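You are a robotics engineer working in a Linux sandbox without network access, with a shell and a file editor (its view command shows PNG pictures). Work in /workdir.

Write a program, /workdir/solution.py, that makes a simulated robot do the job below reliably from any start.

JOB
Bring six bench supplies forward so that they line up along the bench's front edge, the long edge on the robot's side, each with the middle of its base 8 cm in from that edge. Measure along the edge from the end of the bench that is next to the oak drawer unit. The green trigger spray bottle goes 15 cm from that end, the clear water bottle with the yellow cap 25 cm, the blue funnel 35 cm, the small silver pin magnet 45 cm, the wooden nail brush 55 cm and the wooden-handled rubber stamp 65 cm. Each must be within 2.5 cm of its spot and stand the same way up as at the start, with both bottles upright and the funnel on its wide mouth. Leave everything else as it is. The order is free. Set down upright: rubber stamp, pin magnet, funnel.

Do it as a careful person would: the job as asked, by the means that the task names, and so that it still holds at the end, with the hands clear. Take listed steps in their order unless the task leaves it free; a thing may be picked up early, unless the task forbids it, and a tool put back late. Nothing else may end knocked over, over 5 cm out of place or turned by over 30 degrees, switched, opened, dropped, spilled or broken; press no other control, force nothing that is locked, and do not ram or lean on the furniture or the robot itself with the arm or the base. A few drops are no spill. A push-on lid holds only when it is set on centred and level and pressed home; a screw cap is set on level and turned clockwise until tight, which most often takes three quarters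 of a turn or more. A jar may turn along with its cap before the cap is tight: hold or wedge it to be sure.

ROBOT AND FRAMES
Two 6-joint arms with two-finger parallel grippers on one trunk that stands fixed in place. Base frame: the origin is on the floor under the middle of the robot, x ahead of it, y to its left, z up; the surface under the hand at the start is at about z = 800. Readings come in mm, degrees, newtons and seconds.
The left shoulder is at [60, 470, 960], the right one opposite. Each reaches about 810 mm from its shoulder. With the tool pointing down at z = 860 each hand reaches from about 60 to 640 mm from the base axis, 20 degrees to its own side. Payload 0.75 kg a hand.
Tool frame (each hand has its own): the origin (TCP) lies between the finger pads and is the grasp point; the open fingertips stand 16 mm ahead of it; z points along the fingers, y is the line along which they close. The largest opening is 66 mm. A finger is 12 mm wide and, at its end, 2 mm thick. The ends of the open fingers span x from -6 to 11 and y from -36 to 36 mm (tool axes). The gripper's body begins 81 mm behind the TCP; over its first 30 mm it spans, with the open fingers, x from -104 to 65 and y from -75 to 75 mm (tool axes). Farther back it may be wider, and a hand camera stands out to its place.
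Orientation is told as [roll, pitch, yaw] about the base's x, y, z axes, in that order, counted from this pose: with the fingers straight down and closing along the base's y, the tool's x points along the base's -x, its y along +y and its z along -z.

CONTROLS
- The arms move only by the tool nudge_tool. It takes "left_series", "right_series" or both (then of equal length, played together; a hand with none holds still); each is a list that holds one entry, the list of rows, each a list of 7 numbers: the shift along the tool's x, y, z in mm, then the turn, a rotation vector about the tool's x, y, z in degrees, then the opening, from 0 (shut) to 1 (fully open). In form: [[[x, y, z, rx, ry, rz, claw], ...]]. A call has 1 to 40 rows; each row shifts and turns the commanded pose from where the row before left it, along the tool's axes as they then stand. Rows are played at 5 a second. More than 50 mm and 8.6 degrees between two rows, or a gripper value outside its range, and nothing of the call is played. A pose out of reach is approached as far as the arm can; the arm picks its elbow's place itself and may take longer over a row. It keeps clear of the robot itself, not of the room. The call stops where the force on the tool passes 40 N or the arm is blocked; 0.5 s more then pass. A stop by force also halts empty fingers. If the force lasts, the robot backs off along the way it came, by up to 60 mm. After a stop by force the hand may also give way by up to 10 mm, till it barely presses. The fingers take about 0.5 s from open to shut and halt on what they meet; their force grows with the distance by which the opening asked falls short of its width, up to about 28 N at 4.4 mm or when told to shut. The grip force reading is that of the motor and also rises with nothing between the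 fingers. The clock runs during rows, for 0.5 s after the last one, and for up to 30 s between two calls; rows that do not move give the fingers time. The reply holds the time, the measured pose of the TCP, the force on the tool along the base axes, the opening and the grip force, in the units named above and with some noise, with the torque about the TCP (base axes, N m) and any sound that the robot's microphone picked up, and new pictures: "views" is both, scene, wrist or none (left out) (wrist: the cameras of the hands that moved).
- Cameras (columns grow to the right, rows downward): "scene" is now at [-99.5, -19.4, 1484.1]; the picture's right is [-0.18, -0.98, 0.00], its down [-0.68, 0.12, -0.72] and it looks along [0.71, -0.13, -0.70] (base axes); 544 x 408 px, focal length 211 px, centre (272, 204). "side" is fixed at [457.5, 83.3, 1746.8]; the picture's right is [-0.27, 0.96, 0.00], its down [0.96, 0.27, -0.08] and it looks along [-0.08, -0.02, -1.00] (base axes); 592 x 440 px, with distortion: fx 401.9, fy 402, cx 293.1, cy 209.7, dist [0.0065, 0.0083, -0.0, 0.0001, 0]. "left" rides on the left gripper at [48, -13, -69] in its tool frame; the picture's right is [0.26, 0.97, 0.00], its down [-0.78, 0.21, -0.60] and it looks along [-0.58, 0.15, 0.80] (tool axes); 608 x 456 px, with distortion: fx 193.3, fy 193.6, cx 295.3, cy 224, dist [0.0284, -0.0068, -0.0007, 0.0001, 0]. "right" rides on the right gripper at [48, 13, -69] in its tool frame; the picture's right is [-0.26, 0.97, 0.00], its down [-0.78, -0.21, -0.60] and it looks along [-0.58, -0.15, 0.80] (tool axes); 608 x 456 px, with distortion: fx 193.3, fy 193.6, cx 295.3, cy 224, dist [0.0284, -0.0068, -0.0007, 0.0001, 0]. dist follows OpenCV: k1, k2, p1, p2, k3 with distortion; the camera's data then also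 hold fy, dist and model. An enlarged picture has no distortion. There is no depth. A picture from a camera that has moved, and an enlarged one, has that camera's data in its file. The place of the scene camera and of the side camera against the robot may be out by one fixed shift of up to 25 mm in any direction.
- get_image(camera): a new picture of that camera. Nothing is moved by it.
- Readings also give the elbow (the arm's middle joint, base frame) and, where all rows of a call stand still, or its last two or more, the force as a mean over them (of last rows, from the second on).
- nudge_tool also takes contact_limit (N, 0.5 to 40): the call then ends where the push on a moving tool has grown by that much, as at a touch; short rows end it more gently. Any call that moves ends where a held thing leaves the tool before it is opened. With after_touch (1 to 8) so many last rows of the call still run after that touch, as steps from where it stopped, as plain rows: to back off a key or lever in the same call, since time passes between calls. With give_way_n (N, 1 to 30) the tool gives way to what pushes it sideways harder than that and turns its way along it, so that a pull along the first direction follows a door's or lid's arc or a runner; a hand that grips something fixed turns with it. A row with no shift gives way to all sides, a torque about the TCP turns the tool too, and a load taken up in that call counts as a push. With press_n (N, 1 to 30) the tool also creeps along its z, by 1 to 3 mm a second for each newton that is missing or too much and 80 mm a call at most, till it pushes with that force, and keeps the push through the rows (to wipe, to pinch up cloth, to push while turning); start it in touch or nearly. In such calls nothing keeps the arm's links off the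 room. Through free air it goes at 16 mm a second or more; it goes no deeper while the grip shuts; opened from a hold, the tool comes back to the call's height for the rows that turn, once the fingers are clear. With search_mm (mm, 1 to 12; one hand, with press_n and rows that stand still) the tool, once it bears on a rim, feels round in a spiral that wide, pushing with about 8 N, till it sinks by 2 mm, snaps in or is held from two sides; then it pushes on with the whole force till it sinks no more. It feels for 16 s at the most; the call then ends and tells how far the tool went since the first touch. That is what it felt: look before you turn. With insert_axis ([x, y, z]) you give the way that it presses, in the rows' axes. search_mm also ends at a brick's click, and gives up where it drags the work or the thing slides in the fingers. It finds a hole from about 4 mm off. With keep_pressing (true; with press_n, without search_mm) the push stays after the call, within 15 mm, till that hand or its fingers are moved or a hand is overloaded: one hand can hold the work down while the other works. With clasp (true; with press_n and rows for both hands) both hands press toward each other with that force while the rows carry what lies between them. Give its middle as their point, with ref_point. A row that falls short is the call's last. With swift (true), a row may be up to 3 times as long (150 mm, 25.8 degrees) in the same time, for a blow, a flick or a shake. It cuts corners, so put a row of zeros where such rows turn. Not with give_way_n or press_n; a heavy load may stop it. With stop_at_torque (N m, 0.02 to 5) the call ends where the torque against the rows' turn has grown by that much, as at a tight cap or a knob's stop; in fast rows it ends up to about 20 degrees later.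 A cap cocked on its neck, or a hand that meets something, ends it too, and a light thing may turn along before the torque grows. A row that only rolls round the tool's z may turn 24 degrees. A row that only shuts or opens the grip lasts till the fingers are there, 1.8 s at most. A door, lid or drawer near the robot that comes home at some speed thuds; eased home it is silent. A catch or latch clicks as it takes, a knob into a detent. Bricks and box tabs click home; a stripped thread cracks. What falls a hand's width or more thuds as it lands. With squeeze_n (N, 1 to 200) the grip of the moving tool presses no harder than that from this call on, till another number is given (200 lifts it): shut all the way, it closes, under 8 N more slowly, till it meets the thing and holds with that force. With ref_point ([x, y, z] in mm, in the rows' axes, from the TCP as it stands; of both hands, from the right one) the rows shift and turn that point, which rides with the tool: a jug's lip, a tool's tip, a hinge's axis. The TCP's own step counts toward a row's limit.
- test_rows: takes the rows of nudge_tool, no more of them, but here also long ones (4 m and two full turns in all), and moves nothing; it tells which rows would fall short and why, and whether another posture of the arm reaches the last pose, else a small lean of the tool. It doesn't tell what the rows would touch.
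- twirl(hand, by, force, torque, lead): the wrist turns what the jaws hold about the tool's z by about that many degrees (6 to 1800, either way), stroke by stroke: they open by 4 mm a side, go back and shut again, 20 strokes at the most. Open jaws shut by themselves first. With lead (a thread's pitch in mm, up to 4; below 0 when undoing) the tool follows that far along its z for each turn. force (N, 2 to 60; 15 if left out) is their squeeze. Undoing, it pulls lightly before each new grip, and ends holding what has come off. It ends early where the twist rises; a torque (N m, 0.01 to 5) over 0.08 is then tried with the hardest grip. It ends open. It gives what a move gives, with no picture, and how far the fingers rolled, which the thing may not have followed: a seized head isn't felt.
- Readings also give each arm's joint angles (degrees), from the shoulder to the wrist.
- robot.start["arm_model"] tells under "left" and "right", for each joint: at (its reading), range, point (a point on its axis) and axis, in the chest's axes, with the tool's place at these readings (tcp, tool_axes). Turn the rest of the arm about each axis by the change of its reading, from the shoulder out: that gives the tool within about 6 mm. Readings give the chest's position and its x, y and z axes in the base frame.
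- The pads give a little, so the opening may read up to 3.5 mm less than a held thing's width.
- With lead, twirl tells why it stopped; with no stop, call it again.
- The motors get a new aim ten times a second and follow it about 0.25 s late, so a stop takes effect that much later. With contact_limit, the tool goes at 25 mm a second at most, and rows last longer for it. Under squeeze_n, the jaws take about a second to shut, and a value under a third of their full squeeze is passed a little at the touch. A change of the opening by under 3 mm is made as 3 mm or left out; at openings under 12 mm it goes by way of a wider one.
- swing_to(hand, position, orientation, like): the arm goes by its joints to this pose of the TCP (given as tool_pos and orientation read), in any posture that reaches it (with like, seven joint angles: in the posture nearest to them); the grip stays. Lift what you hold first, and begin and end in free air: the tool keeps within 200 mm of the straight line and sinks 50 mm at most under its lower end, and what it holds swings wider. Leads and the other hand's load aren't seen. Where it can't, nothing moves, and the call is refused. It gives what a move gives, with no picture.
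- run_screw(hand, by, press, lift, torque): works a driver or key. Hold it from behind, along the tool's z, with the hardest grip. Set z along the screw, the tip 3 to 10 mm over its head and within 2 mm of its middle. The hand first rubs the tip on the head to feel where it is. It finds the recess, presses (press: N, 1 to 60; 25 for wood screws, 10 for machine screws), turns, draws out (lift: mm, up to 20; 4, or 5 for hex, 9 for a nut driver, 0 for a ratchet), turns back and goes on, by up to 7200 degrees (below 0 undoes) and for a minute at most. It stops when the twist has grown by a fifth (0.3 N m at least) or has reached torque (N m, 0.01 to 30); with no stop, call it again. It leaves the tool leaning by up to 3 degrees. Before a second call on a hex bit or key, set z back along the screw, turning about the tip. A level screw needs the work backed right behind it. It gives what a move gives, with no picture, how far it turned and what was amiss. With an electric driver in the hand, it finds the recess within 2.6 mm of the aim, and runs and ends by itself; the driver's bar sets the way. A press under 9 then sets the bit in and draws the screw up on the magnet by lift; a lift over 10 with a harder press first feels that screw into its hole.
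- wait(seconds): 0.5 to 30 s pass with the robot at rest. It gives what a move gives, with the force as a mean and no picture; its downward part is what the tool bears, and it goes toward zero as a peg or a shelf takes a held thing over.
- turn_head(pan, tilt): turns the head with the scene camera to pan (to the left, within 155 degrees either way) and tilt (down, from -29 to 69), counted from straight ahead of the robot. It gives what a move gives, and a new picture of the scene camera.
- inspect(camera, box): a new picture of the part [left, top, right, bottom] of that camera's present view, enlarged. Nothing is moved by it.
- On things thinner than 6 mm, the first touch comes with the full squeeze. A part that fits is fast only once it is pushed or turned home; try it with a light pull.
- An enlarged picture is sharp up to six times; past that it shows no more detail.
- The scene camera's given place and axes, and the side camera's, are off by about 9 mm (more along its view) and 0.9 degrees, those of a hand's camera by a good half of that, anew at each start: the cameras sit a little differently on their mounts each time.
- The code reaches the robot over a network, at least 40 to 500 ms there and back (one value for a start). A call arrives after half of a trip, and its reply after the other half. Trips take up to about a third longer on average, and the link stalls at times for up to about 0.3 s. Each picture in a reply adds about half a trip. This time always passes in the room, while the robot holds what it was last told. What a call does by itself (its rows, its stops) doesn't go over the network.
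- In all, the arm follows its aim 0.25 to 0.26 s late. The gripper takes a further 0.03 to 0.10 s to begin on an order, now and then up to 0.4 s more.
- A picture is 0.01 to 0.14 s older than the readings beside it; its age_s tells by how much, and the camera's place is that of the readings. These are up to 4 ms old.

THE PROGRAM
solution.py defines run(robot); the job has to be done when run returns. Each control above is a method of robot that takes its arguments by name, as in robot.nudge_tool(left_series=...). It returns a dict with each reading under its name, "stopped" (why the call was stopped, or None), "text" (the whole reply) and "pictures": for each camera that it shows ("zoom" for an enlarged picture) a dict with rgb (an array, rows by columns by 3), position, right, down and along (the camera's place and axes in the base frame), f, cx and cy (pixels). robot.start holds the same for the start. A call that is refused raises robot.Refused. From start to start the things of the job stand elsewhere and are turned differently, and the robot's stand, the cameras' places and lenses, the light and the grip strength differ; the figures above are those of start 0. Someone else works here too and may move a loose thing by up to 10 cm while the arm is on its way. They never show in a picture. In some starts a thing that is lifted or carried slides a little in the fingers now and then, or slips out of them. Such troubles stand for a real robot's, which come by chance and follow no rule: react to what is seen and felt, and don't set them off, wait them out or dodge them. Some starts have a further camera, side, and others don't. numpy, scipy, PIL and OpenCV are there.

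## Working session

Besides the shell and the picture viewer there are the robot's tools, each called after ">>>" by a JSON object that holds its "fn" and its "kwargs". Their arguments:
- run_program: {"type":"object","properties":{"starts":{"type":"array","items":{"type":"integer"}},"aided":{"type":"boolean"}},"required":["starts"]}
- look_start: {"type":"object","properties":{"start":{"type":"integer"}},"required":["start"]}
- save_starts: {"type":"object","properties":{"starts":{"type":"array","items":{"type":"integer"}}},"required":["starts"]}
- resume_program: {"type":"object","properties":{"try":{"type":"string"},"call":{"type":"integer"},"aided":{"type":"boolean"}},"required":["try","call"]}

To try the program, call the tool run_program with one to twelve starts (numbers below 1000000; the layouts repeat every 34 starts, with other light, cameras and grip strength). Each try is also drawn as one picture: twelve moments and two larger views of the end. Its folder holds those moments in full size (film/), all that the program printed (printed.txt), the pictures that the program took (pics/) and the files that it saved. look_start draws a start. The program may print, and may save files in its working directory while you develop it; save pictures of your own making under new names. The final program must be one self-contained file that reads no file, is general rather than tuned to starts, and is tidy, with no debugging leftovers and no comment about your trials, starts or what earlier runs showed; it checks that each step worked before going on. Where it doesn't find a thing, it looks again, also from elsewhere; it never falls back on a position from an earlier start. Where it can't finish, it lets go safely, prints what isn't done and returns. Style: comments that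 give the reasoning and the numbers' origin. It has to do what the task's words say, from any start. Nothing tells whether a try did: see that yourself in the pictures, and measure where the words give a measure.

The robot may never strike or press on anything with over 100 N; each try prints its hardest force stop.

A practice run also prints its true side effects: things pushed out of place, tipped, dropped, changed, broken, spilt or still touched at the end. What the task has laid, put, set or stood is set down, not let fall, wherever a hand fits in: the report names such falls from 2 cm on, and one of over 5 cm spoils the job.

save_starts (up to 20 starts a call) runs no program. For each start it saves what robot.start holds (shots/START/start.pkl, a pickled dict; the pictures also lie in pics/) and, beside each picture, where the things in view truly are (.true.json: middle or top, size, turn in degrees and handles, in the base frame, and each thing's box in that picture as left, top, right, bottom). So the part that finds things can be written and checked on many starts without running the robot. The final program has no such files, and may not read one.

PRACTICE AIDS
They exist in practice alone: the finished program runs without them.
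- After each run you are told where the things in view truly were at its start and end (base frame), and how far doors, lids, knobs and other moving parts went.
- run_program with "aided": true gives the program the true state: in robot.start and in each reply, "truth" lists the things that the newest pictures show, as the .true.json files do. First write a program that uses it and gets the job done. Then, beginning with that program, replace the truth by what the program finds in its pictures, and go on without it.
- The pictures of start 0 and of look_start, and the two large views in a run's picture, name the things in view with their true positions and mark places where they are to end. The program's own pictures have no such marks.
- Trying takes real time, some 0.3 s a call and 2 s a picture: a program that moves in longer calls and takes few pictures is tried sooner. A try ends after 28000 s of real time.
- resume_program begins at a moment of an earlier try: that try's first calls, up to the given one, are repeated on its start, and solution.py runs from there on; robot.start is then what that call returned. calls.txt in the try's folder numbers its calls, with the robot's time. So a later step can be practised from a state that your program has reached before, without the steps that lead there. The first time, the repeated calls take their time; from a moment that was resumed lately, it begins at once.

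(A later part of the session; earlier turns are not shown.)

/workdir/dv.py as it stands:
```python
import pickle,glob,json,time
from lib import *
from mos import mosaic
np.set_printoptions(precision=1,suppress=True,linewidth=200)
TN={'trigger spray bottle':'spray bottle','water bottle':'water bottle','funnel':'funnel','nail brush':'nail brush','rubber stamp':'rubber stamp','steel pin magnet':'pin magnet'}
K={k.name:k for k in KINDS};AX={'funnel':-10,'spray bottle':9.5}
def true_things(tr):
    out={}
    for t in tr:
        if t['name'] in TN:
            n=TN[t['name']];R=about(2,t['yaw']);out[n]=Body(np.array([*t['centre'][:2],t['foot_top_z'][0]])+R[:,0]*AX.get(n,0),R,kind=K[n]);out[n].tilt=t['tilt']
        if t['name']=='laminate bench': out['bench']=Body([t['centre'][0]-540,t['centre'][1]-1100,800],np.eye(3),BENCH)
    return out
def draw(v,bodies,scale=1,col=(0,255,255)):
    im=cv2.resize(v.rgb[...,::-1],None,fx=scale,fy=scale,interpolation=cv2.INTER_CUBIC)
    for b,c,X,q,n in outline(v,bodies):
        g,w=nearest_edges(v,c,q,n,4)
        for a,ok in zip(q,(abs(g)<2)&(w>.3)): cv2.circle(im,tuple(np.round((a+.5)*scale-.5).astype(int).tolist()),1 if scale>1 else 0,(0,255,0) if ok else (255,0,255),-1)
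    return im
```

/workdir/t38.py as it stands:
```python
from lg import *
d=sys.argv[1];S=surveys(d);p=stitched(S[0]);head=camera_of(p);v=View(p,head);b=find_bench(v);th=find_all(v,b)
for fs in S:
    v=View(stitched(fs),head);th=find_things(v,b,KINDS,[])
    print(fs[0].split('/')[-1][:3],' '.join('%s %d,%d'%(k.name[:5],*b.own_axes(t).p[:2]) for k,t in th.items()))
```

>>> {"fn": "run_program", "kwargs": {"starts": [8176,8178,8179,8180,8181,8183,8187,8188,8189,8191,8192,8193]}}

```text
start 8176: the program ran to its end; ended at 426 s after 252 calls; force stops 0; side effects: none; picture: runs/032_start8176/film.png
truly, at the start (base frame, mm): nail brush middle [458.0, -42.0, 817.0], turned -90.0 degrees; laminate bench middle [810.0, 750.0, 400.0], turned -90.0 degrees; rubber stamp middle [468.0, 169.0, 839.0], turned -90.0 degrees; steel pin magnet middle [619.0, 243.0, 813.0], turned 104.0 degrees; trigger spray bottle middle [566.0, -227.0, 912.0], turned -90.0 degrees; water bottle middle [550.0, -10.0, 906.0], turned -90.0 degrees; funnel middle [650.0, 120.0, 862.0], turned -90.0 degrees; spray bottle trigger middle [566.0, -196.0, 980.0], turned to -0.0 degrees (shut 0.0, open 20.0); lid middle [550.0, -10.0, 1010.0], turned -90.0 degrees
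truly, at the end (base frame, mm): nail brush middle [355.0, 196.0, 817.0], turned 0.0 degrees; laminate bench middle [810.0, 750.0, 400.0], turned -90.0 degrees; rubber stamp middle [354.0, 297.0, 839.0], turned -90.0 degrees; steel pin magnet middle [351.0, 100.0, 813.0], turned 113.0 degrees; trigger spray bottle middle [359.0, -202.0, 912.0], turned -150.0 degrees; water bottle middle [348.0, -100.0, 906.0], turned -149.0 degrees; funnel middle [342.0, -4.0, 862.0], turned -139.0 degrees; spray bottle trigger middle [386.0, -187.0, 980.0], turned to -0.0 degrees (shut 0.0, open 20.0); lid middle [348.0, -100.0, 1010.0], turned -149.0 degrees; big amethyst cluster middle [612.0, 527.0, 829.0], turned -90.0 degrees; pale amethyst middle [659.0, 509.0, 829.0], turned -90.0 degrees; long dark amethyst middle [655.0, 559.0, 824.0], turned -90.0 degrees
truly, parts that move: spray bottle trigger turns from 0 (shut) to 20 (open) degrees: -0 at the start, -0 to -0 on the way, -0 at the end

start 8178: the program ran to its end; ended at 380 s after 247 calls; force stops 0; side effects: none; picture: runs/032_start8178/film.png
truly, at the start (base frame, mm): nail brush middle [414.0, 105.0, 817.0], turned -90.0 degrees; laminate bench middle [860.0, 800.0, 400.0], turned -90.0 degrees; rubber stamp middle [594.0, 357.0, 839.0], turned -90.0 degrees; steel pin magnet middle [527.0, 301.0, 813.0], turned -119.0 degrees; trigger spray bottle middle [498.0, -129.0, 912.0], turned -90.0 degrees; water bottle middle [600.0, 40.0, 906.0], turned -90.0 degrees; funnel middle [700.0, 170.0, 862.0], turned -90.0 degrees; spray bottle trigger middle [498.0, -98.0, 980.0], turned to -0.0 degrees (shut 0.0, open 20.0); lid middle [600.0, 40.0, 1010.0], turned -90.0 degrees
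truly, at the end (base frame, mm): nail brush middle [400.0, 246.0, 817.0], turned -90.0 degrees; laminate bench middle [860.0, 800.0, 400.0], turned -90.0 degrees; rubber stamp middle [400.0, 350.0, 839.0], turned -90.0 degrees; steel pin magnet middle [400.0, 149.0, 813.0], turned -109.0 degrees; trigger spray bottle middle [401.0, -148.0, 912.0], turned -91.0 degrees; water bottle middle [401.0, -54.0, 906.0], turned -140.0 degrees; funnel middle [408.0, 46.0, 862.0], turned -40.0 degrees; spray bottle trigger middle [402.0, -117.0, 980.0], turned to -0.0 degrees (shut 0.0, open 20.0); lid middle [401.0, -54.0, 1010.0], turned -140.0 degrees; big amethyst cluster middle [662.0, 577.0, 829.0], turned -90.0 degrees
truly, parts that move: spray bottle trigger turns from 0 (shut) to 20 (open) degrees: -0 at the start, -0 to -0 on the way, -0 at the end

start 8179: the program ran to its end; ended at 574 s after 321 calls; force stops 0; side effects: none; picture: runs/032_start8179/film.png
truly, at the start (base frame, mm): nail brush middle [357.0, 107.0, 817.0], turned -90.0 degrees; laminate bench middle [810.0, 750.0, 400.0], turned -90.0 degrees; rubber stamp middle [433.0, 369.0, 839.0], turned -90.0 degrees; steel pin magnet middle [652.0, 120.0, 813.0], turned -98.0 degrees; trigger spray bottle middle [474.0, -88.0, 912.0], turned -90.0 degrees; water bottle middle [550.0, -10.0, 906.0], turned -90.0 degrees; funnel middle [641.0, 241.0, 862.0], turned -180.0 degrees; spray bottle trigger middle [474.0, -57.0, 980.0], turned to -0.0 degrees (shut 0.0, open 20.0); lid middle [550.0, -10.0, 1010.0], turned -90.0 degrees
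truly, at the end (base frame, mm): nail brush middle [353.0, 194.0, 817.0], turned -89.0 degrees; laminate bench middle [810.0, 750.0, 400.0], turned -90.0 degrees; rubber stamp middle [352.0, 297.0, 839.0], turned -90.0 degrees; steel pin magnet middle [351.0, 98.0, 813.0], turned -39.0 degrees; trigger spray bottle middle [351.0, -201.0, 912.0], turned -140.0 degrees; water bottle middle [350.0, -115.0, 906.0], turned -90.0 degrees; funnel middle [342.0, 4.0, 862.0], turned 151.0 degrees; spray bottle trigger middle [375.0, -181.0, 980.0], turned to -0.0 degrees (shut 0.0, open 20.0); lid middle [350.0, -115.0, 1010.0], turned -90.0 degrees; big amethyst cluster middle [612.0, 527.0, 829.0], turned -90.0 degrees; pale amethyst middle [659.0, 509.0, 829.0], turned -90.0 degrees; small bismuth bar middle [603.0, 599.0, 812.0], turned -90.0 degrees; long dark amethyst middle [655.0, 559.0, 824.0], turned -90.0 degrees; bismuth crystal middle [622.0, 606.0, 816.0], turned -90.0 degrees; small dark amethyst middle [683.0, 501.0, 818.0], turned -90.0 degrees; green bismuth note middle [624.0, 620.0, 808.0], its own corners [[601.0, 643.0, 809.0], [596.0, 601.0, 808.0], [648.0, 593.0, 808.0], [646.0, 648.0, 808.0]], 100% lying open
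truly, parts that move: spray bottle trigger turns from 0 (shut) to 20 (open) degrees: -0 at the start, -0 to -0 on the way, -0 at the end
Setback: the nail brush is not where it was.
Setback: the right arm did not finish its move (stopped in row 8 (right hand): the held thing left the tool).
Setback: the funnel has slid in the fingers.

start 8180: the program ran to its end; ended at 486 s after 342 calls; force stops 0; side effects: none; picture: runs/032_start8180/film.png
truly, at the start (base frame, mm): nail brush middle [534.0, 247.0, 817.0], turned -90.0 degrees; laminate bench middle [810.0, 800.0, 400.0], turned -90.0 degrees; rubber stamp middle [492.0, 400.0, 839.0], turned -90.0 degrees; steel pin magnet middle [584.0, 387.0, 813.0], turned -39.0 degrees; trigger spray bottle middle [488.0, -74.0, 912.0], turned -90.0 degrees; water bottle middle [550.0, 40.0, 906.0], turned -90.0 degrees; funnel middle [638.0, 195.0, 862.0], turned 0.0 degrees; spray bottle trigger middle [488.0, -43.0, 980.0], turned to -0.0 degrees (shut 0.0, open 20.0); lid middle [550.0, 40.0, 1010.0], turned -90.0 degrees
truly, at the end (base frame, mm): nail brush middle [352.0, 247.0, 817.0], turned -130.0 degrees; laminate bench middle [810.0, 800.0, 400.0], turned -90.0 degrees; rubber stamp middle [355.0, 348.0, 839.0], turned -89.0 degrees; steel pin magnet middle [351.0, 153.0, 813.0], turned -39.0 degrees; trigger spray bottle middle [356.0, -151.0, 912.0], turned -141.0 degrees; water bottle middle [350.0, -56.0, 906.0], turned -91.0 degrees; funnel middle [363.0, 50.0, 862.0], turned -10.0 degrees; spray bottle trigger middle [380.0, -132.0, 980.0], turned to -0.0 degrees (shut 0.0, open 20.0); lid middle [350.0, -56.0, 1010.0], turned -91.0 degrees; big amethyst cluster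 middle [612.0, 577.0, 829.0], turned -90.0 degrees; pale amethyst middle [659.0, 559.0, 829.0], turned -90.0 degrees
truly, parts that move: spray bottle trigger turns from 0 (shut) to 20 (open) degrees: -0 at the start, -0 to -0 on the way, -0 at the end
Setback: the spray bottle has slid in the fingers.

start 8181: the program ran to its end; ended at 440 s after 313 calls; force stops 0; side effects: none; picture: runs/032_start8181/film.png
truly, at the start (base frame, mm): nail brush middle [455.0, 158.0, 817.0], turned -90.0 degrees; laminate bench middle [860.0, 800.0, 400.0], turned -90.0 degrees; rubber stamp middle [541.0, 350.0, 839.0], turned -90.0 degrees; steel pin magnet middle [501.0, 234.0, 813.0], turned 133.0 degrees; trigger spray bottle middle [568.0, -130.0, 912.0], turned -90.0 degrees; water bottle middle [617.0, 35.0, 906.0], turned 1.0 degrees; funnel middle [700.0, 170.0, 862.0], turned -90.0 degrees; spray bottle trigger middle [568.0, -99.0, 980.0], turned to -0.0 degrees (shut 0.0, open 20.0); lid middle [617.0, 35.0, 1010.0], turned 1.0 degrees
truly, at the end (base frame, mm): nail brush middle [404.0, 246.0, 817.0], turned -88.0 degrees; laminate bench middle [860.0, 800.0, 400.0], turned -90.0 degrees; rubber stamp middle [403.0, 347.0, 839.0], turned -89.0 degrees; steel pin magnet middle [401.0, 153.0, 813.0], turned 137.0 degrees; trigger spray bottle middle [414.0, -149.0, 912.0], turned -160.0 degrees; water bottle middle [404.0, -50.0, 906.0], turned -79.0 degrees; funnel middle [409.0, 46.0, 862.0], turned -39.0 degrees; spray bottle trigger middle [443.0, -139.0, 980.0], turned to -0.0 degrees (shut 0.0, open 20.0); lid middle [404.0, -50.0, 1010.0], turned -79.0 degrees
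truly, parts that move: spray bottle trigger turns from 0 (shut) to 20 (open) degrees: -0 at the start, -0 to -0 on the way, -0 at the end
Setback: the nail brush is not where it was.

start 8183: the program ran to its end; ended at 419 s after 278 calls; force stops 2, the hardest at 40 N; side effects: none; picture: runs/032_start8183/film.png
truly, at the start (base frame, mm): nail brush middle [448.0, 189.0, 817.0], turned -90.0 degrees; laminate bench middle [760.0, 750.0, 400.0], turned -90.0 degrees; rubber stamp middle [402.0, 218.0, 839.0], turned -90.0 degrees; steel pin magnet middle [397.0, 106.0, 813.0], turned 68.0 degrees; trigger spray bottle middle [580.0, -71.0, 912.0], turned -90.0 degrees; water bottle middle [500.0, -10.0, 906.0], turned -90.0 degrees; funnel middle [600.0, 120.0, 862.0], turned -90.0 degrees; lid middle [500.0, -10.0, 1010.0], turned -90.0 degrees; spray bottle trigger middle [580.0, -40.0, 980.0], turned to -0.0 degrees (shut 0.0, open 20.0); big amethyst cluster middle [562.0, 527.0, 829.0], turned -90.0 degrees; pale amethyst middle [609.0, 509.0, 829.0], turned -90.0 degrees; small dark amethyst middle [633.0, 501.0, 818.0], turned -90.0 degrees; measuring jug middle [700.0, -220.0, 872.0], turned -90.0 degrees; field-found quartz middle [746.0, 296.0, 818.0], turned -90.0 degrees; field-found fluorite middle [748.0, 205.0, 818.0], turned -90.0 degrees; long dark amethyst middle [605.0, 559.0, 824.0], turned -90.0 degrees
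truly, at the end (base frame, mm): nail brush middle [301.0, 200.0, 817.0], turned -130.0 degrees; laminate bench middle [760.0, 750.0, 400.0], turned -90.0 degrees; rubber stamp middle [303.0, 296.0, 839.0], turned -80.0 degrees; steel pin magnet middle [299.0, 100.0, 813.0], turned 47.0 degrees; trigger spray bottle middle [298.0, -193.0, 912.0], turned -71.0 degrees; water bottle middle [300.0, -106.0, 906.0], turned -90.0 degrees; funnel middle [294.0, -4.0, 862.0], turned -140.0 degrees; spray bottle trigger middle [288.0, -165.0, 980.0], turned to -0.0 degrees (shut 0.0, open 20.0); lid middle [300.0, -106.0, 1010.0], turned -90.0 degrees; big amethyst cluster middle [562.0, 527.0, 829.0], turned -90.0 degrees; pale amethyst middle [609.0, 509.0, 829.0], turned -90.0 degrees; long dark amethyst middle [605.0, 559.0, 824.0], turned -90.0 degrees; small dark amethyst middle [633.0, 501.0, 818.0], turned -90.0 degrees
truly, parts that move: spray bottle trigger turns from 0 (shut) to 20 (open) degrees: -0 at the start, -0 to -0 on the way, -0 at the end

start 8187: the program ran to its end; ended at 406 s after 237 calls; force stops 0; side effects: none; picture: runs/032_start8187/film.png
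truly, at the start (base frame, mm): nail brush middle [419.0, 117.0, 817.0], turned -90.0 degrees; laminate bench middle [810.0, 700.0, 400.0], turned -90.0 degrees; rubber stamp middle [576.0, 340.0, 839.0], turned -90.0 degrees; steel pin magnet middle [487.0, 88.0, 813.0], turned 27.0 degrees; trigger spray bottle middle [431.0, -202.0, 912.0], turned -90.0 degrees; water bottle middle [609.0, -114.0, 906.0], turned 90.0 degrees; funnel middle [650.0, 70.0, 862.0], turned -90.0 degrees; spray bottle trigger middle [431.0, -171.0, 980.0], turned to -0.0 degrees (shut 0.0, open 20.0); lid middle [609.0, -114.0, 1010.0], turned 90.0 degrees
truly, at the end (base frame, mm): nail brush middle [353.0, 146.0, 817.0], turned -94.0 degrees; laminate bench middle [810.0, 700.0, 400.0], turned -90.0 degrees; rubber stamp middle [353.0, 247.0, 839.0], turned -90.0 degrees; steel pin magnet middle [351.0, 53.0, 813.0], turned 5.0 degrees; trigger spray bottle middle [352.0, -246.0, 912.0], turned -90.0 degrees; water bottle middle [348.0, -148.0, 906.0], turned 40.0 degrees; funnel middle [344.0, -54.0, 862.0], turned -140.0 degrees; spray bottle trigger middle [352.0, -216.0, 980.0], turned to -0.0 degrees (shut 0.0, open 20.0); lid middle [348.0, -148.0, 1010.0], turned 40.0 degrees; big amethyst cluster middle [612.0, 477.0, 829.0], turned -90.0 degrees; small bismuth bar middle [603.0, 549.0, 812.0], turned -90.0 degrees; pale amethyst middle [659.0, 459.0, 829.0], turned -90.0 degrees; bismuth crystal middle [622.0, 556.0, 816.0], turned -90.0 degrees; long dark amethyst middle [655.0, 509.0, 824.0], turned -90.0 degrees; pink amethyst note middle [651.0, 479.0, 808.0], its own corners [[626.0, 501.0, 808.0], [633.0, 452.0, 808.0], [672.0, 457.0, 808.0], [677.0, 499.0, 808.0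]], 100% lying open; green bismuth note middle [624.0, 570.0, 808.0], its own corners [[601.0, 593.0, 809.0], [596.0, 551.0, 808.0], [648.0, 543.0, 808.0], [646.0, 598.0, 808.0]], 100% lying open
truly, parts that move: spray bottle trigger turns from 0 (shut) to 20 (open) degrees: -0 at the start, -0 to -0 on the way, -0 at the end

start 8188: the program ran to its end; ended at 469 s after 307 calls; force stops 0; side effects: none; picture: runs/032_start8188/film.png
truly, at the start (base frame, mm): nail brush middle [481.0, 19.0, 817.0], turned -90.0 degrees; laminate bench middle [810.0, 700.0, 400.0], turned -90.0 degrees; rubber stamp middle [589.0, 298.0, 839.0], turned -90.0 degrees; steel pin magnet middle [439.0, 118.0, 813.0], turned 21.0 degrees; trigger spray bottle middle [633.0, -151.0, 912.0], turned -90.0 degrees; water bottle middle [550.0, -60.0, 906.0], turned -90.0 degrees; funnel middle [650.0, 70.0, 862.0], turned -90.0 degrees; lid middle [550.0, -60.0, 1010.0], turned -90.0 degrees; spray bottle trigger middle [633.0, -120.0, 980.0], turned to -0.0 degrees (shut 0.0, open 20.0)
truly, at the end (base frame, mm): nail brush middle [353.0, 147.0, 817.0], turned -90.0 degrees; laminate bench middle [810.0, 700.0, 400.0], turned -90.0 degrees; rubber stamp middle [351.0, 253.0, 839.0], turned -90.0 degrees; steel pin magnet middle [351.0, 52.0, 813.0], turned 21.0 degrees; trigger spray bottle middle [363.0, -256.0, 912.0], turned -170.0 degrees; water bottle middle [356.0, -160.0, 906.0], turned -91.0 degrees; funnel middle [343.0, -53.0, 862.0], turned -139.0 degrees; spray bottle trigger middle [393.0, -250.0, 980.0], turned to -0.0 degrees (shut 0.0, open 20.0); lid middle [356.0, -160.0, 1010.0], turned -91.0 degrees; big amethyst cluster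 middle [612.0, 477.0, 829.0], turned -90.0 degrees; pale amethyst middle [659.0, 459.0, 829.0], turned -90.0 degrees; long dark amethyst middle [655.0, 509.0, 824.0], turned -90.0 degrees; bismuth crystal middle [622.0, 556.0, 816.0], turned -90.0 degrees; green bismuth note middle [624.0, 570.0, 808.0], its own corners [[601.0, 593.0, 809.0], [596.0, 551.0, 808.0], [648.0, 543.0, 808.0], [646.0, 598.0, 808.0]], 100% lying open
truly, parts that move: spray bottle trigger turns from 0 (shut) to 20 (open) degrees: -0 at the start, -0 to -0 on the way, -0 at the end; ultrasonic bath timer knob turns from 0 (shut) to 270 (open) degrees: 0 at the start, 0 to 0 on the way, 0 at the end
Setback: the right arm did not finish its move (stopped in row 8 (right hand): the held thing left the tool).

start 8189: the program ran to its end; ended at 378 s after 258 calls; force stops 0; side effects: none; picture: runs/032_start8189/film.png
truly, at the start (base frame, mm): nail brush middle [366.0, 105.0, 817.0], turned -90.0 degrees; laminate bench middle [760.0, 700.0, 400.0], turned -90.0 degrees; rubber stamp middle [517.0, 276.0, 839.0], turned -90.0 degrees; steel pin magnet middle [449.0, 216.0, 813.0], turned 133.0 degrees; trigger spray bottle middle [580.0, -145.0, 912.0], turned -90.0 degrees; water bottle middle [500.0, -60.0, 906.0], turned -90.0 degrees; funnel middle [629.0, 129.0, 862.0], turned 90.0 degrees; lid middle [500.0, -60.0, 1010.0], turned -90.0 degrees; spray bottle trigger middle [580.0, -114.0, 980.0], turned to -0.0 degrees (shut 0.0, open 20.0); big amethyst cluster middle [562.0, 477.0, 829.0], turned -90.0 degrees; pale amethyst middle [609.0, 459.0, 829.0], turned -90.0 degrees; long dark amethyst middle [605.0, 509.0, 824.0], turned -90.0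 degrees
truly, at the end (base frame, mm): nail brush middle [302.0, 145.0, 817.0], turned -89.0 degrees; laminate bench middle [760.0, 700.0, 400.0], turned -90.0 degrees; rubber stamp middle [303.0, 251.0, 839.0], turned -90.0 degrees; steel pin magnet middle [301.0, 49.0, 813.0], turned 133.0 degrees; trigger spray bottle middle [314.0, -252.0, 912.0], turned -161.0 degrees; water bottle middle [305.0, -153.0, 906.0], turned -90.0 degrees; funnel middle [309.0, -39.0, 862.0], turned 41.0 degrees; spray bottle trigger middle [343.0, -242.0, 980.0], turned to -0.0 degrees (shut 0.0, open 20.0); lid middle [305.0, -153.0, 1010.0], turned -90.0 degrees; big amethyst cluster middle [562.0, 477.0, 829.0], turned -90.0 degrees; pale amethyst middle [609.0, 459.0, 829.0], turned -90.0 degrees; long dark amethyst middle [605.0, 509.0, 824.0], turned -90.0 degrees; alabaster slab middle [609.0, 570.0, 814.0], turned -90.0 degrees; peach stilbite on basalt middle [568.0, 632.0, 820.0], turned -90.0 degrees; grey and purple jasper middle [669.0, 472.0, 822.0], turned -90.0 degrees; white magnesite slab middle [633.0, 575.0, 815.0], turned -90.0 degrees
truly, parts that move: spray bottle trigger turns from 0 (shut) to 20 (open) degrees: -0 at the start, -0 to -0 on the way, -0 at the end
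Setback: the nail brush is not where it was.

start 8191: the program ran to its end; ended at 430 s after 287 calls; force stops 0; side effects: none; picture: runs/032_start8191/film.png
truly, at the start (base frame, mm): nail brush middle [454.0, 129.0, 817.0], turned -90.0 degrees; laminate bench middle [810.0, 800.0, 400.0], turned -90.0 degrees; rubber stamp middle [467.0, 287.0, 839.0], turned -90.0 degrees; steel pin magnet middle [603.0, 300.0, 813.0], turned -173.0 degrees; trigger spray bottle middle [618.0, -77.0, 912.0], turned -90.0 degrees; water bottle middle [550.0, 40.0, 906.0], turned -90.0 degrees; funnel middle [650.0, 170.0, 862.0], turned -90.0 degrees; lid middle [550.0, 40.0, 1010.0], turned -90.0 degrees; spray bottle trigger middle [618.0, -46.0, 980.0], turned to -0.0 degrees (shut 0.0, open 20.0); big amethyst cluster middle [612.0, 577.0, 829.0], turned -90.0 degrees; pale amethyst middle [659.0, 559.0, 829.0], turned -90.0 degrees
truly, at the end (base frame, mm): nail brush middle [352.0, 248.0, 817.0], turned -80.0 degrees; laminate bench middle [810.0, 800.0, 400.0], turned -90.0 degrees; rubber stamp middle [352.0, 347.0, 839.0], turned -90.0 degrees; steel pin magnet middle [352.0, 151.0, 813.0], turned 137.0 degrees; trigger spray bottle middle [358.0, -153.0, 912.0], turned -160.0 degrees; water bottle middle [350.0, -52.0, 906.0], turned -100.0 degrees; funnel middle [343.0, 45.0, 862.0], turned -139.0 degrees; spray bottle trigger middle [386.0, -142.0, 980.0], turned to -0.0 degrees (shut 0.0, open 20.0); big amethyst cluster middle [612.0, 577.0, 829.0], turned -90.0 degrees; lid middle [350.0, -52.0, 1010.0], turned -100.0 degrees; pale amethyst middle [659.0, 559.0, 829.0], turned -90.0 degrees
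truly, parts that move: spray bottle trigger turns from 0 (shut) to 20 (open) degrees: -0 at the start, -0 to -0 on the way, -0 at the end; ultrasonic bath timer knob turns from 0 (shut) to 270 (open) degrees: 0 at the start, 0 to 0 on the way, 0 at the end

start 8192: the program ran to its end; ended at 407 s after 249 calls; force stops 0; side effects: none; picture: runs/032_start8192/film.png
truly, at the start (base frame, mm): nail brush middle [459.0, 107.0, 817.0], turned -90.0 degrees; laminate bench middle [760.0, 700.0, 400.0], turned -90.0 degrees; rubber stamp middle [512.0, 332.0, 839.0], turned -90.0 degrees; steel pin magnet middle [382.0, 186.0, 813.0], turned -120.0 degrees; trigger spray bottle middle [584.0, -103.0, 912.0], turned -90.0 degrees; water bottle middle [500.0, -60.0, 906.0], turned -90.0 degrees; funnel middle [600.0, 70.0, 862.0], turned -90.0 degrees; lid middle [500.0, -60.0, 1010.0], turned -90.0 degrees; spray bottle trigger middle [584.0, -72.0, 980.0], turned to -0.0 degrees (shut 0.0, open 20.0); measuring jug middle [700.0, -270.0, 872.0], turned -90.0 degrees
truly, at the end (base frame, mm): nail brush middle [302.0, 147.0, 817.0], turned -100.0 degrees; laminate bench middle [760.0, 700.0, 400.0], turned -90.0 degrees; rubber stamp middle [303.0, 244.0, 839.0], turned -90.0 degrees; steel pin magnet middle [302.0, 52.0, 813.0], turned -129.0 degrees; trigger spray bottle middle [309.0, -250.0, 912.0], turned -170.0 degrees; water bottle middle [302.0, -160.0, 906.0], turned -90.0 degrees; funnel middle [293.0, -55.0, 862.0], turned -139.0 degrees; spray bottle trigger middle [339.0, -245.0, 980.0], turned to -0.0 degrees (shut 0.0, open 20.0); lid middle [302.0, -160.0, 1010.0], turned -90.0 degrees; big amethyst cluster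 middle [562.0, 477.0, 829.0], turned -90.0 degrees; pale amethyst middle [609.0, 459.0, 829.0], turned -90.0 degrees; small bismuth bar middle [553.0, 549.0, 812.0], turned -90.0 degrees; long dark amethyst middle [605.0, 509.0, 824.0], turned -90.0 degrees; bismuth crystal middle [572.0, 556.0, 816.0], turned -90.0 degrees; small dark amethyst middle [633.0, 451.0, 818.0], turned -90.0 degrees; green bismuth note middle [574.0, 570.0, 808.0], its own corners [[551.0, 593.0, 809.0], [546.0, 551.0, 808.0], [598.0, 543.0, 808.0], [596.0, 598.0, 808.0]], 100% lying open
truly, parts that move: spray bottle trigger turns from 0 (shut) to 20 (open) degrees: -0 at the start, -0 to -0 on the way, -0 at the end

start 8193: the program ran to its end; ended at 394 s after 298 calls; force stops 0; side effects: none; picture: runs/032_start8193/film.png
truly, at the start (base frame, mm): nail brush middle [437.0, 156.0, 817.0], turned -90.0 degrees; laminate bench middle [760.0, 700.0, 400.0], turned -90.0 degrees; rubber stamp middle [526.0, 202.0, 839.0], turned -90.0 degrees; steel pin magnet middle [435.0, 73.0, 813.0], turned -5.0 degrees; trigger spray bottle middle [566.0, -271.0, 912.0], turned -90.0 degrees; water bottle middle [500.0, -60.0, 906.0], turned -90.0 degrees; funnel middle [600.0, 70.0, 862.0], turned -90.0 degrees; lid middle [500.0, -60.0, 1010.0], turned -90.0 degrees; spray bottle trigger middle [566.0, -240.0, 980.0], turned to -0.0 degrees (shut 0.0, open 20.0)
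truly, at the end (base frame, mm): nail brush middle [300.0, 150.0, 817.0], turned -50.0 degrees; laminate bench middle [760.0, 700.0, 400.0], turned -90.0 degrees; rubber stamp middle [304.0, 248.0, 839.0], turned -90.0 degrees; steel pin magnet middle [302.0, 54.0, 813.0], turned -4.0 degrees; trigger spray bottle middle [306.0, -250.0, 912.0], turned -140.0 degrees; water bottle middle [299.0, -148.0, 906.0], turned -119.0 degrees; funnel middle [296.0, -56.0, 862.0], turned -140.0 degrees; spray bottle trigger middle [330.0, -230.0, 980.0], turned to -0.0 degrees (shut 0.0, open 20.0); lid middle [299.0, -148.0, 1010.0], turned -119.0 degrees; big amethyst cluster middle [562.0, 477.0, 829.0], turned -90.0 degrees; pale amethyst middle [609.0, 459.0, 829.0], turned -90.0 degrees; long dark amethyst middle [605.0, 509.0, 824.0], turned -90.0 degrees; alabaster slab middle [609.0, 570.0, 814.0], turned -90.0 degrees; peach stilbite on basalt middle [568.0, 632.0, 820.0], turned -90.0 degrees; grey and purple jasper middle [669.0, 472.0, 822.0], turned -90.0 degrees; white magnesite slab middle [633.0, 575.0, 815.0], turned -90.0 degrees
truly, parts that move: spray bottle trigger turns from 0 (shut) to 20 (open) degrees: -0 at the start, -0 to -0 on the way, -0 at the end
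```

```bash
cd /workdir && cat lg.py | head -60; timeout 550 python3 t38.py runs/031_start8168
```

```text
import resource;resource.setrlimit(resource.RLIMIT_DATA,(1500<<20,)*2)
from dv import *
import sys
def load(d):
    f=glob.glob(f'runs/{d}/log.pkl' if '_' in d else f'runs/{d}*/log.pkl')[0];L,V=pickle.load(open(f,'rb'))
    files=sorted([x for x in glob.glob(f[:-7]+'pics/*.png') if '/000_' not in x],key=lambda x:int(x.split('/')[-1].split('_')[0]))
    for k,a,r in L[1:]:
        for p in (r.get('pictures') or {}).values(): p['file']=files.pop(0) if files else None
    return L,V
def pic(r,k=None):
    p=r['pictures'][k] if k else list(r['pictures'].values())[0]
    return dict(p,rgb=cv2.imread(p['file'])[...,::-1].copy())
def wview(L,V,n):
    _,p,R,mp,mR,w,bs,held,q=[v for v in V if v[0]==n][0]
    B=[Body(p_,R_,kind=K[k]) if k else Body(p_,R_,BENCH) for k,p_,R_ in bs];tool=Body(p,R)
    v=View(pic(L[n][2]),tool,Body(mp,mR));F=[tool.carry(f) for f in fingers(w)]
    if held: B.append(tool.carry(Body(held[1],held[2],kind=K[held[0]])))
    return v,B,F
def show(d,ns,cols=3,scale=1):
    L,V=load(d);ims=[]
    for n in ns:
        v,B,F=wview(L,V,n);ims.append(draw(v,B+F))
    mosaic(ims,cols,'v/a.png',scale,ns)
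def qof(r,h):
    j=r[h+'_joint angles'];s=1 if h=='right' else -1
    return np.array([s*j[0],j[1],j[3],s*j[4],j[5],s*j[6]])
if __name__=='__main__': show(sys.argv[1],list(map(int,sys.argv[2:])))
def fpic(f):
    j={k:np.array(v) if isinstance(v,list) else v for k,v in json.load(open(f[:-4]+'.json')).items()};j['rgb']=cv2.imread(f)[...,::-1].copy();return j
def files(d): return sorted([x for x in glob.glob(f'runs/{d}/pics/*.png') if '/000_' not in x],key=lambda x:int(x.split('/')[-1].split('_')[0]))
def surveys(d):
    """lists of tile files of each 4x survey of a run"""
    out=[];run=[];f0=json.load(open(f'runs/{d}/pics/000_scene.json'))['f'] if glob.glob(f'runs/{d}/pics/000_scene.json') else 211
    for f in files(d)+['']:
        if 'zoom' in f and 3.3<json.load(open(f[:-4]+'.json'))['f']/f0<4.7: run.append(f)
        elif run: out.append(run);run=[]
    return out
def stitched(fs): return stitch([fpic(f) for f in fs])
def truth0(d):
    import tbl;return true_things(tbl.truth(int(d.split('start')[1])%34).values())Traceback (most recent call last):
  File "/workdir/t38.py", line 2, in <module>
    d=sys.argv[1];S=surveys(d);p=stitched(S[0]);head=camera_of(p);v=View(p,head);b=find_bench(v);th=find_all(v,b)
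                                          ~^^^
IndexError: list index out of range
```

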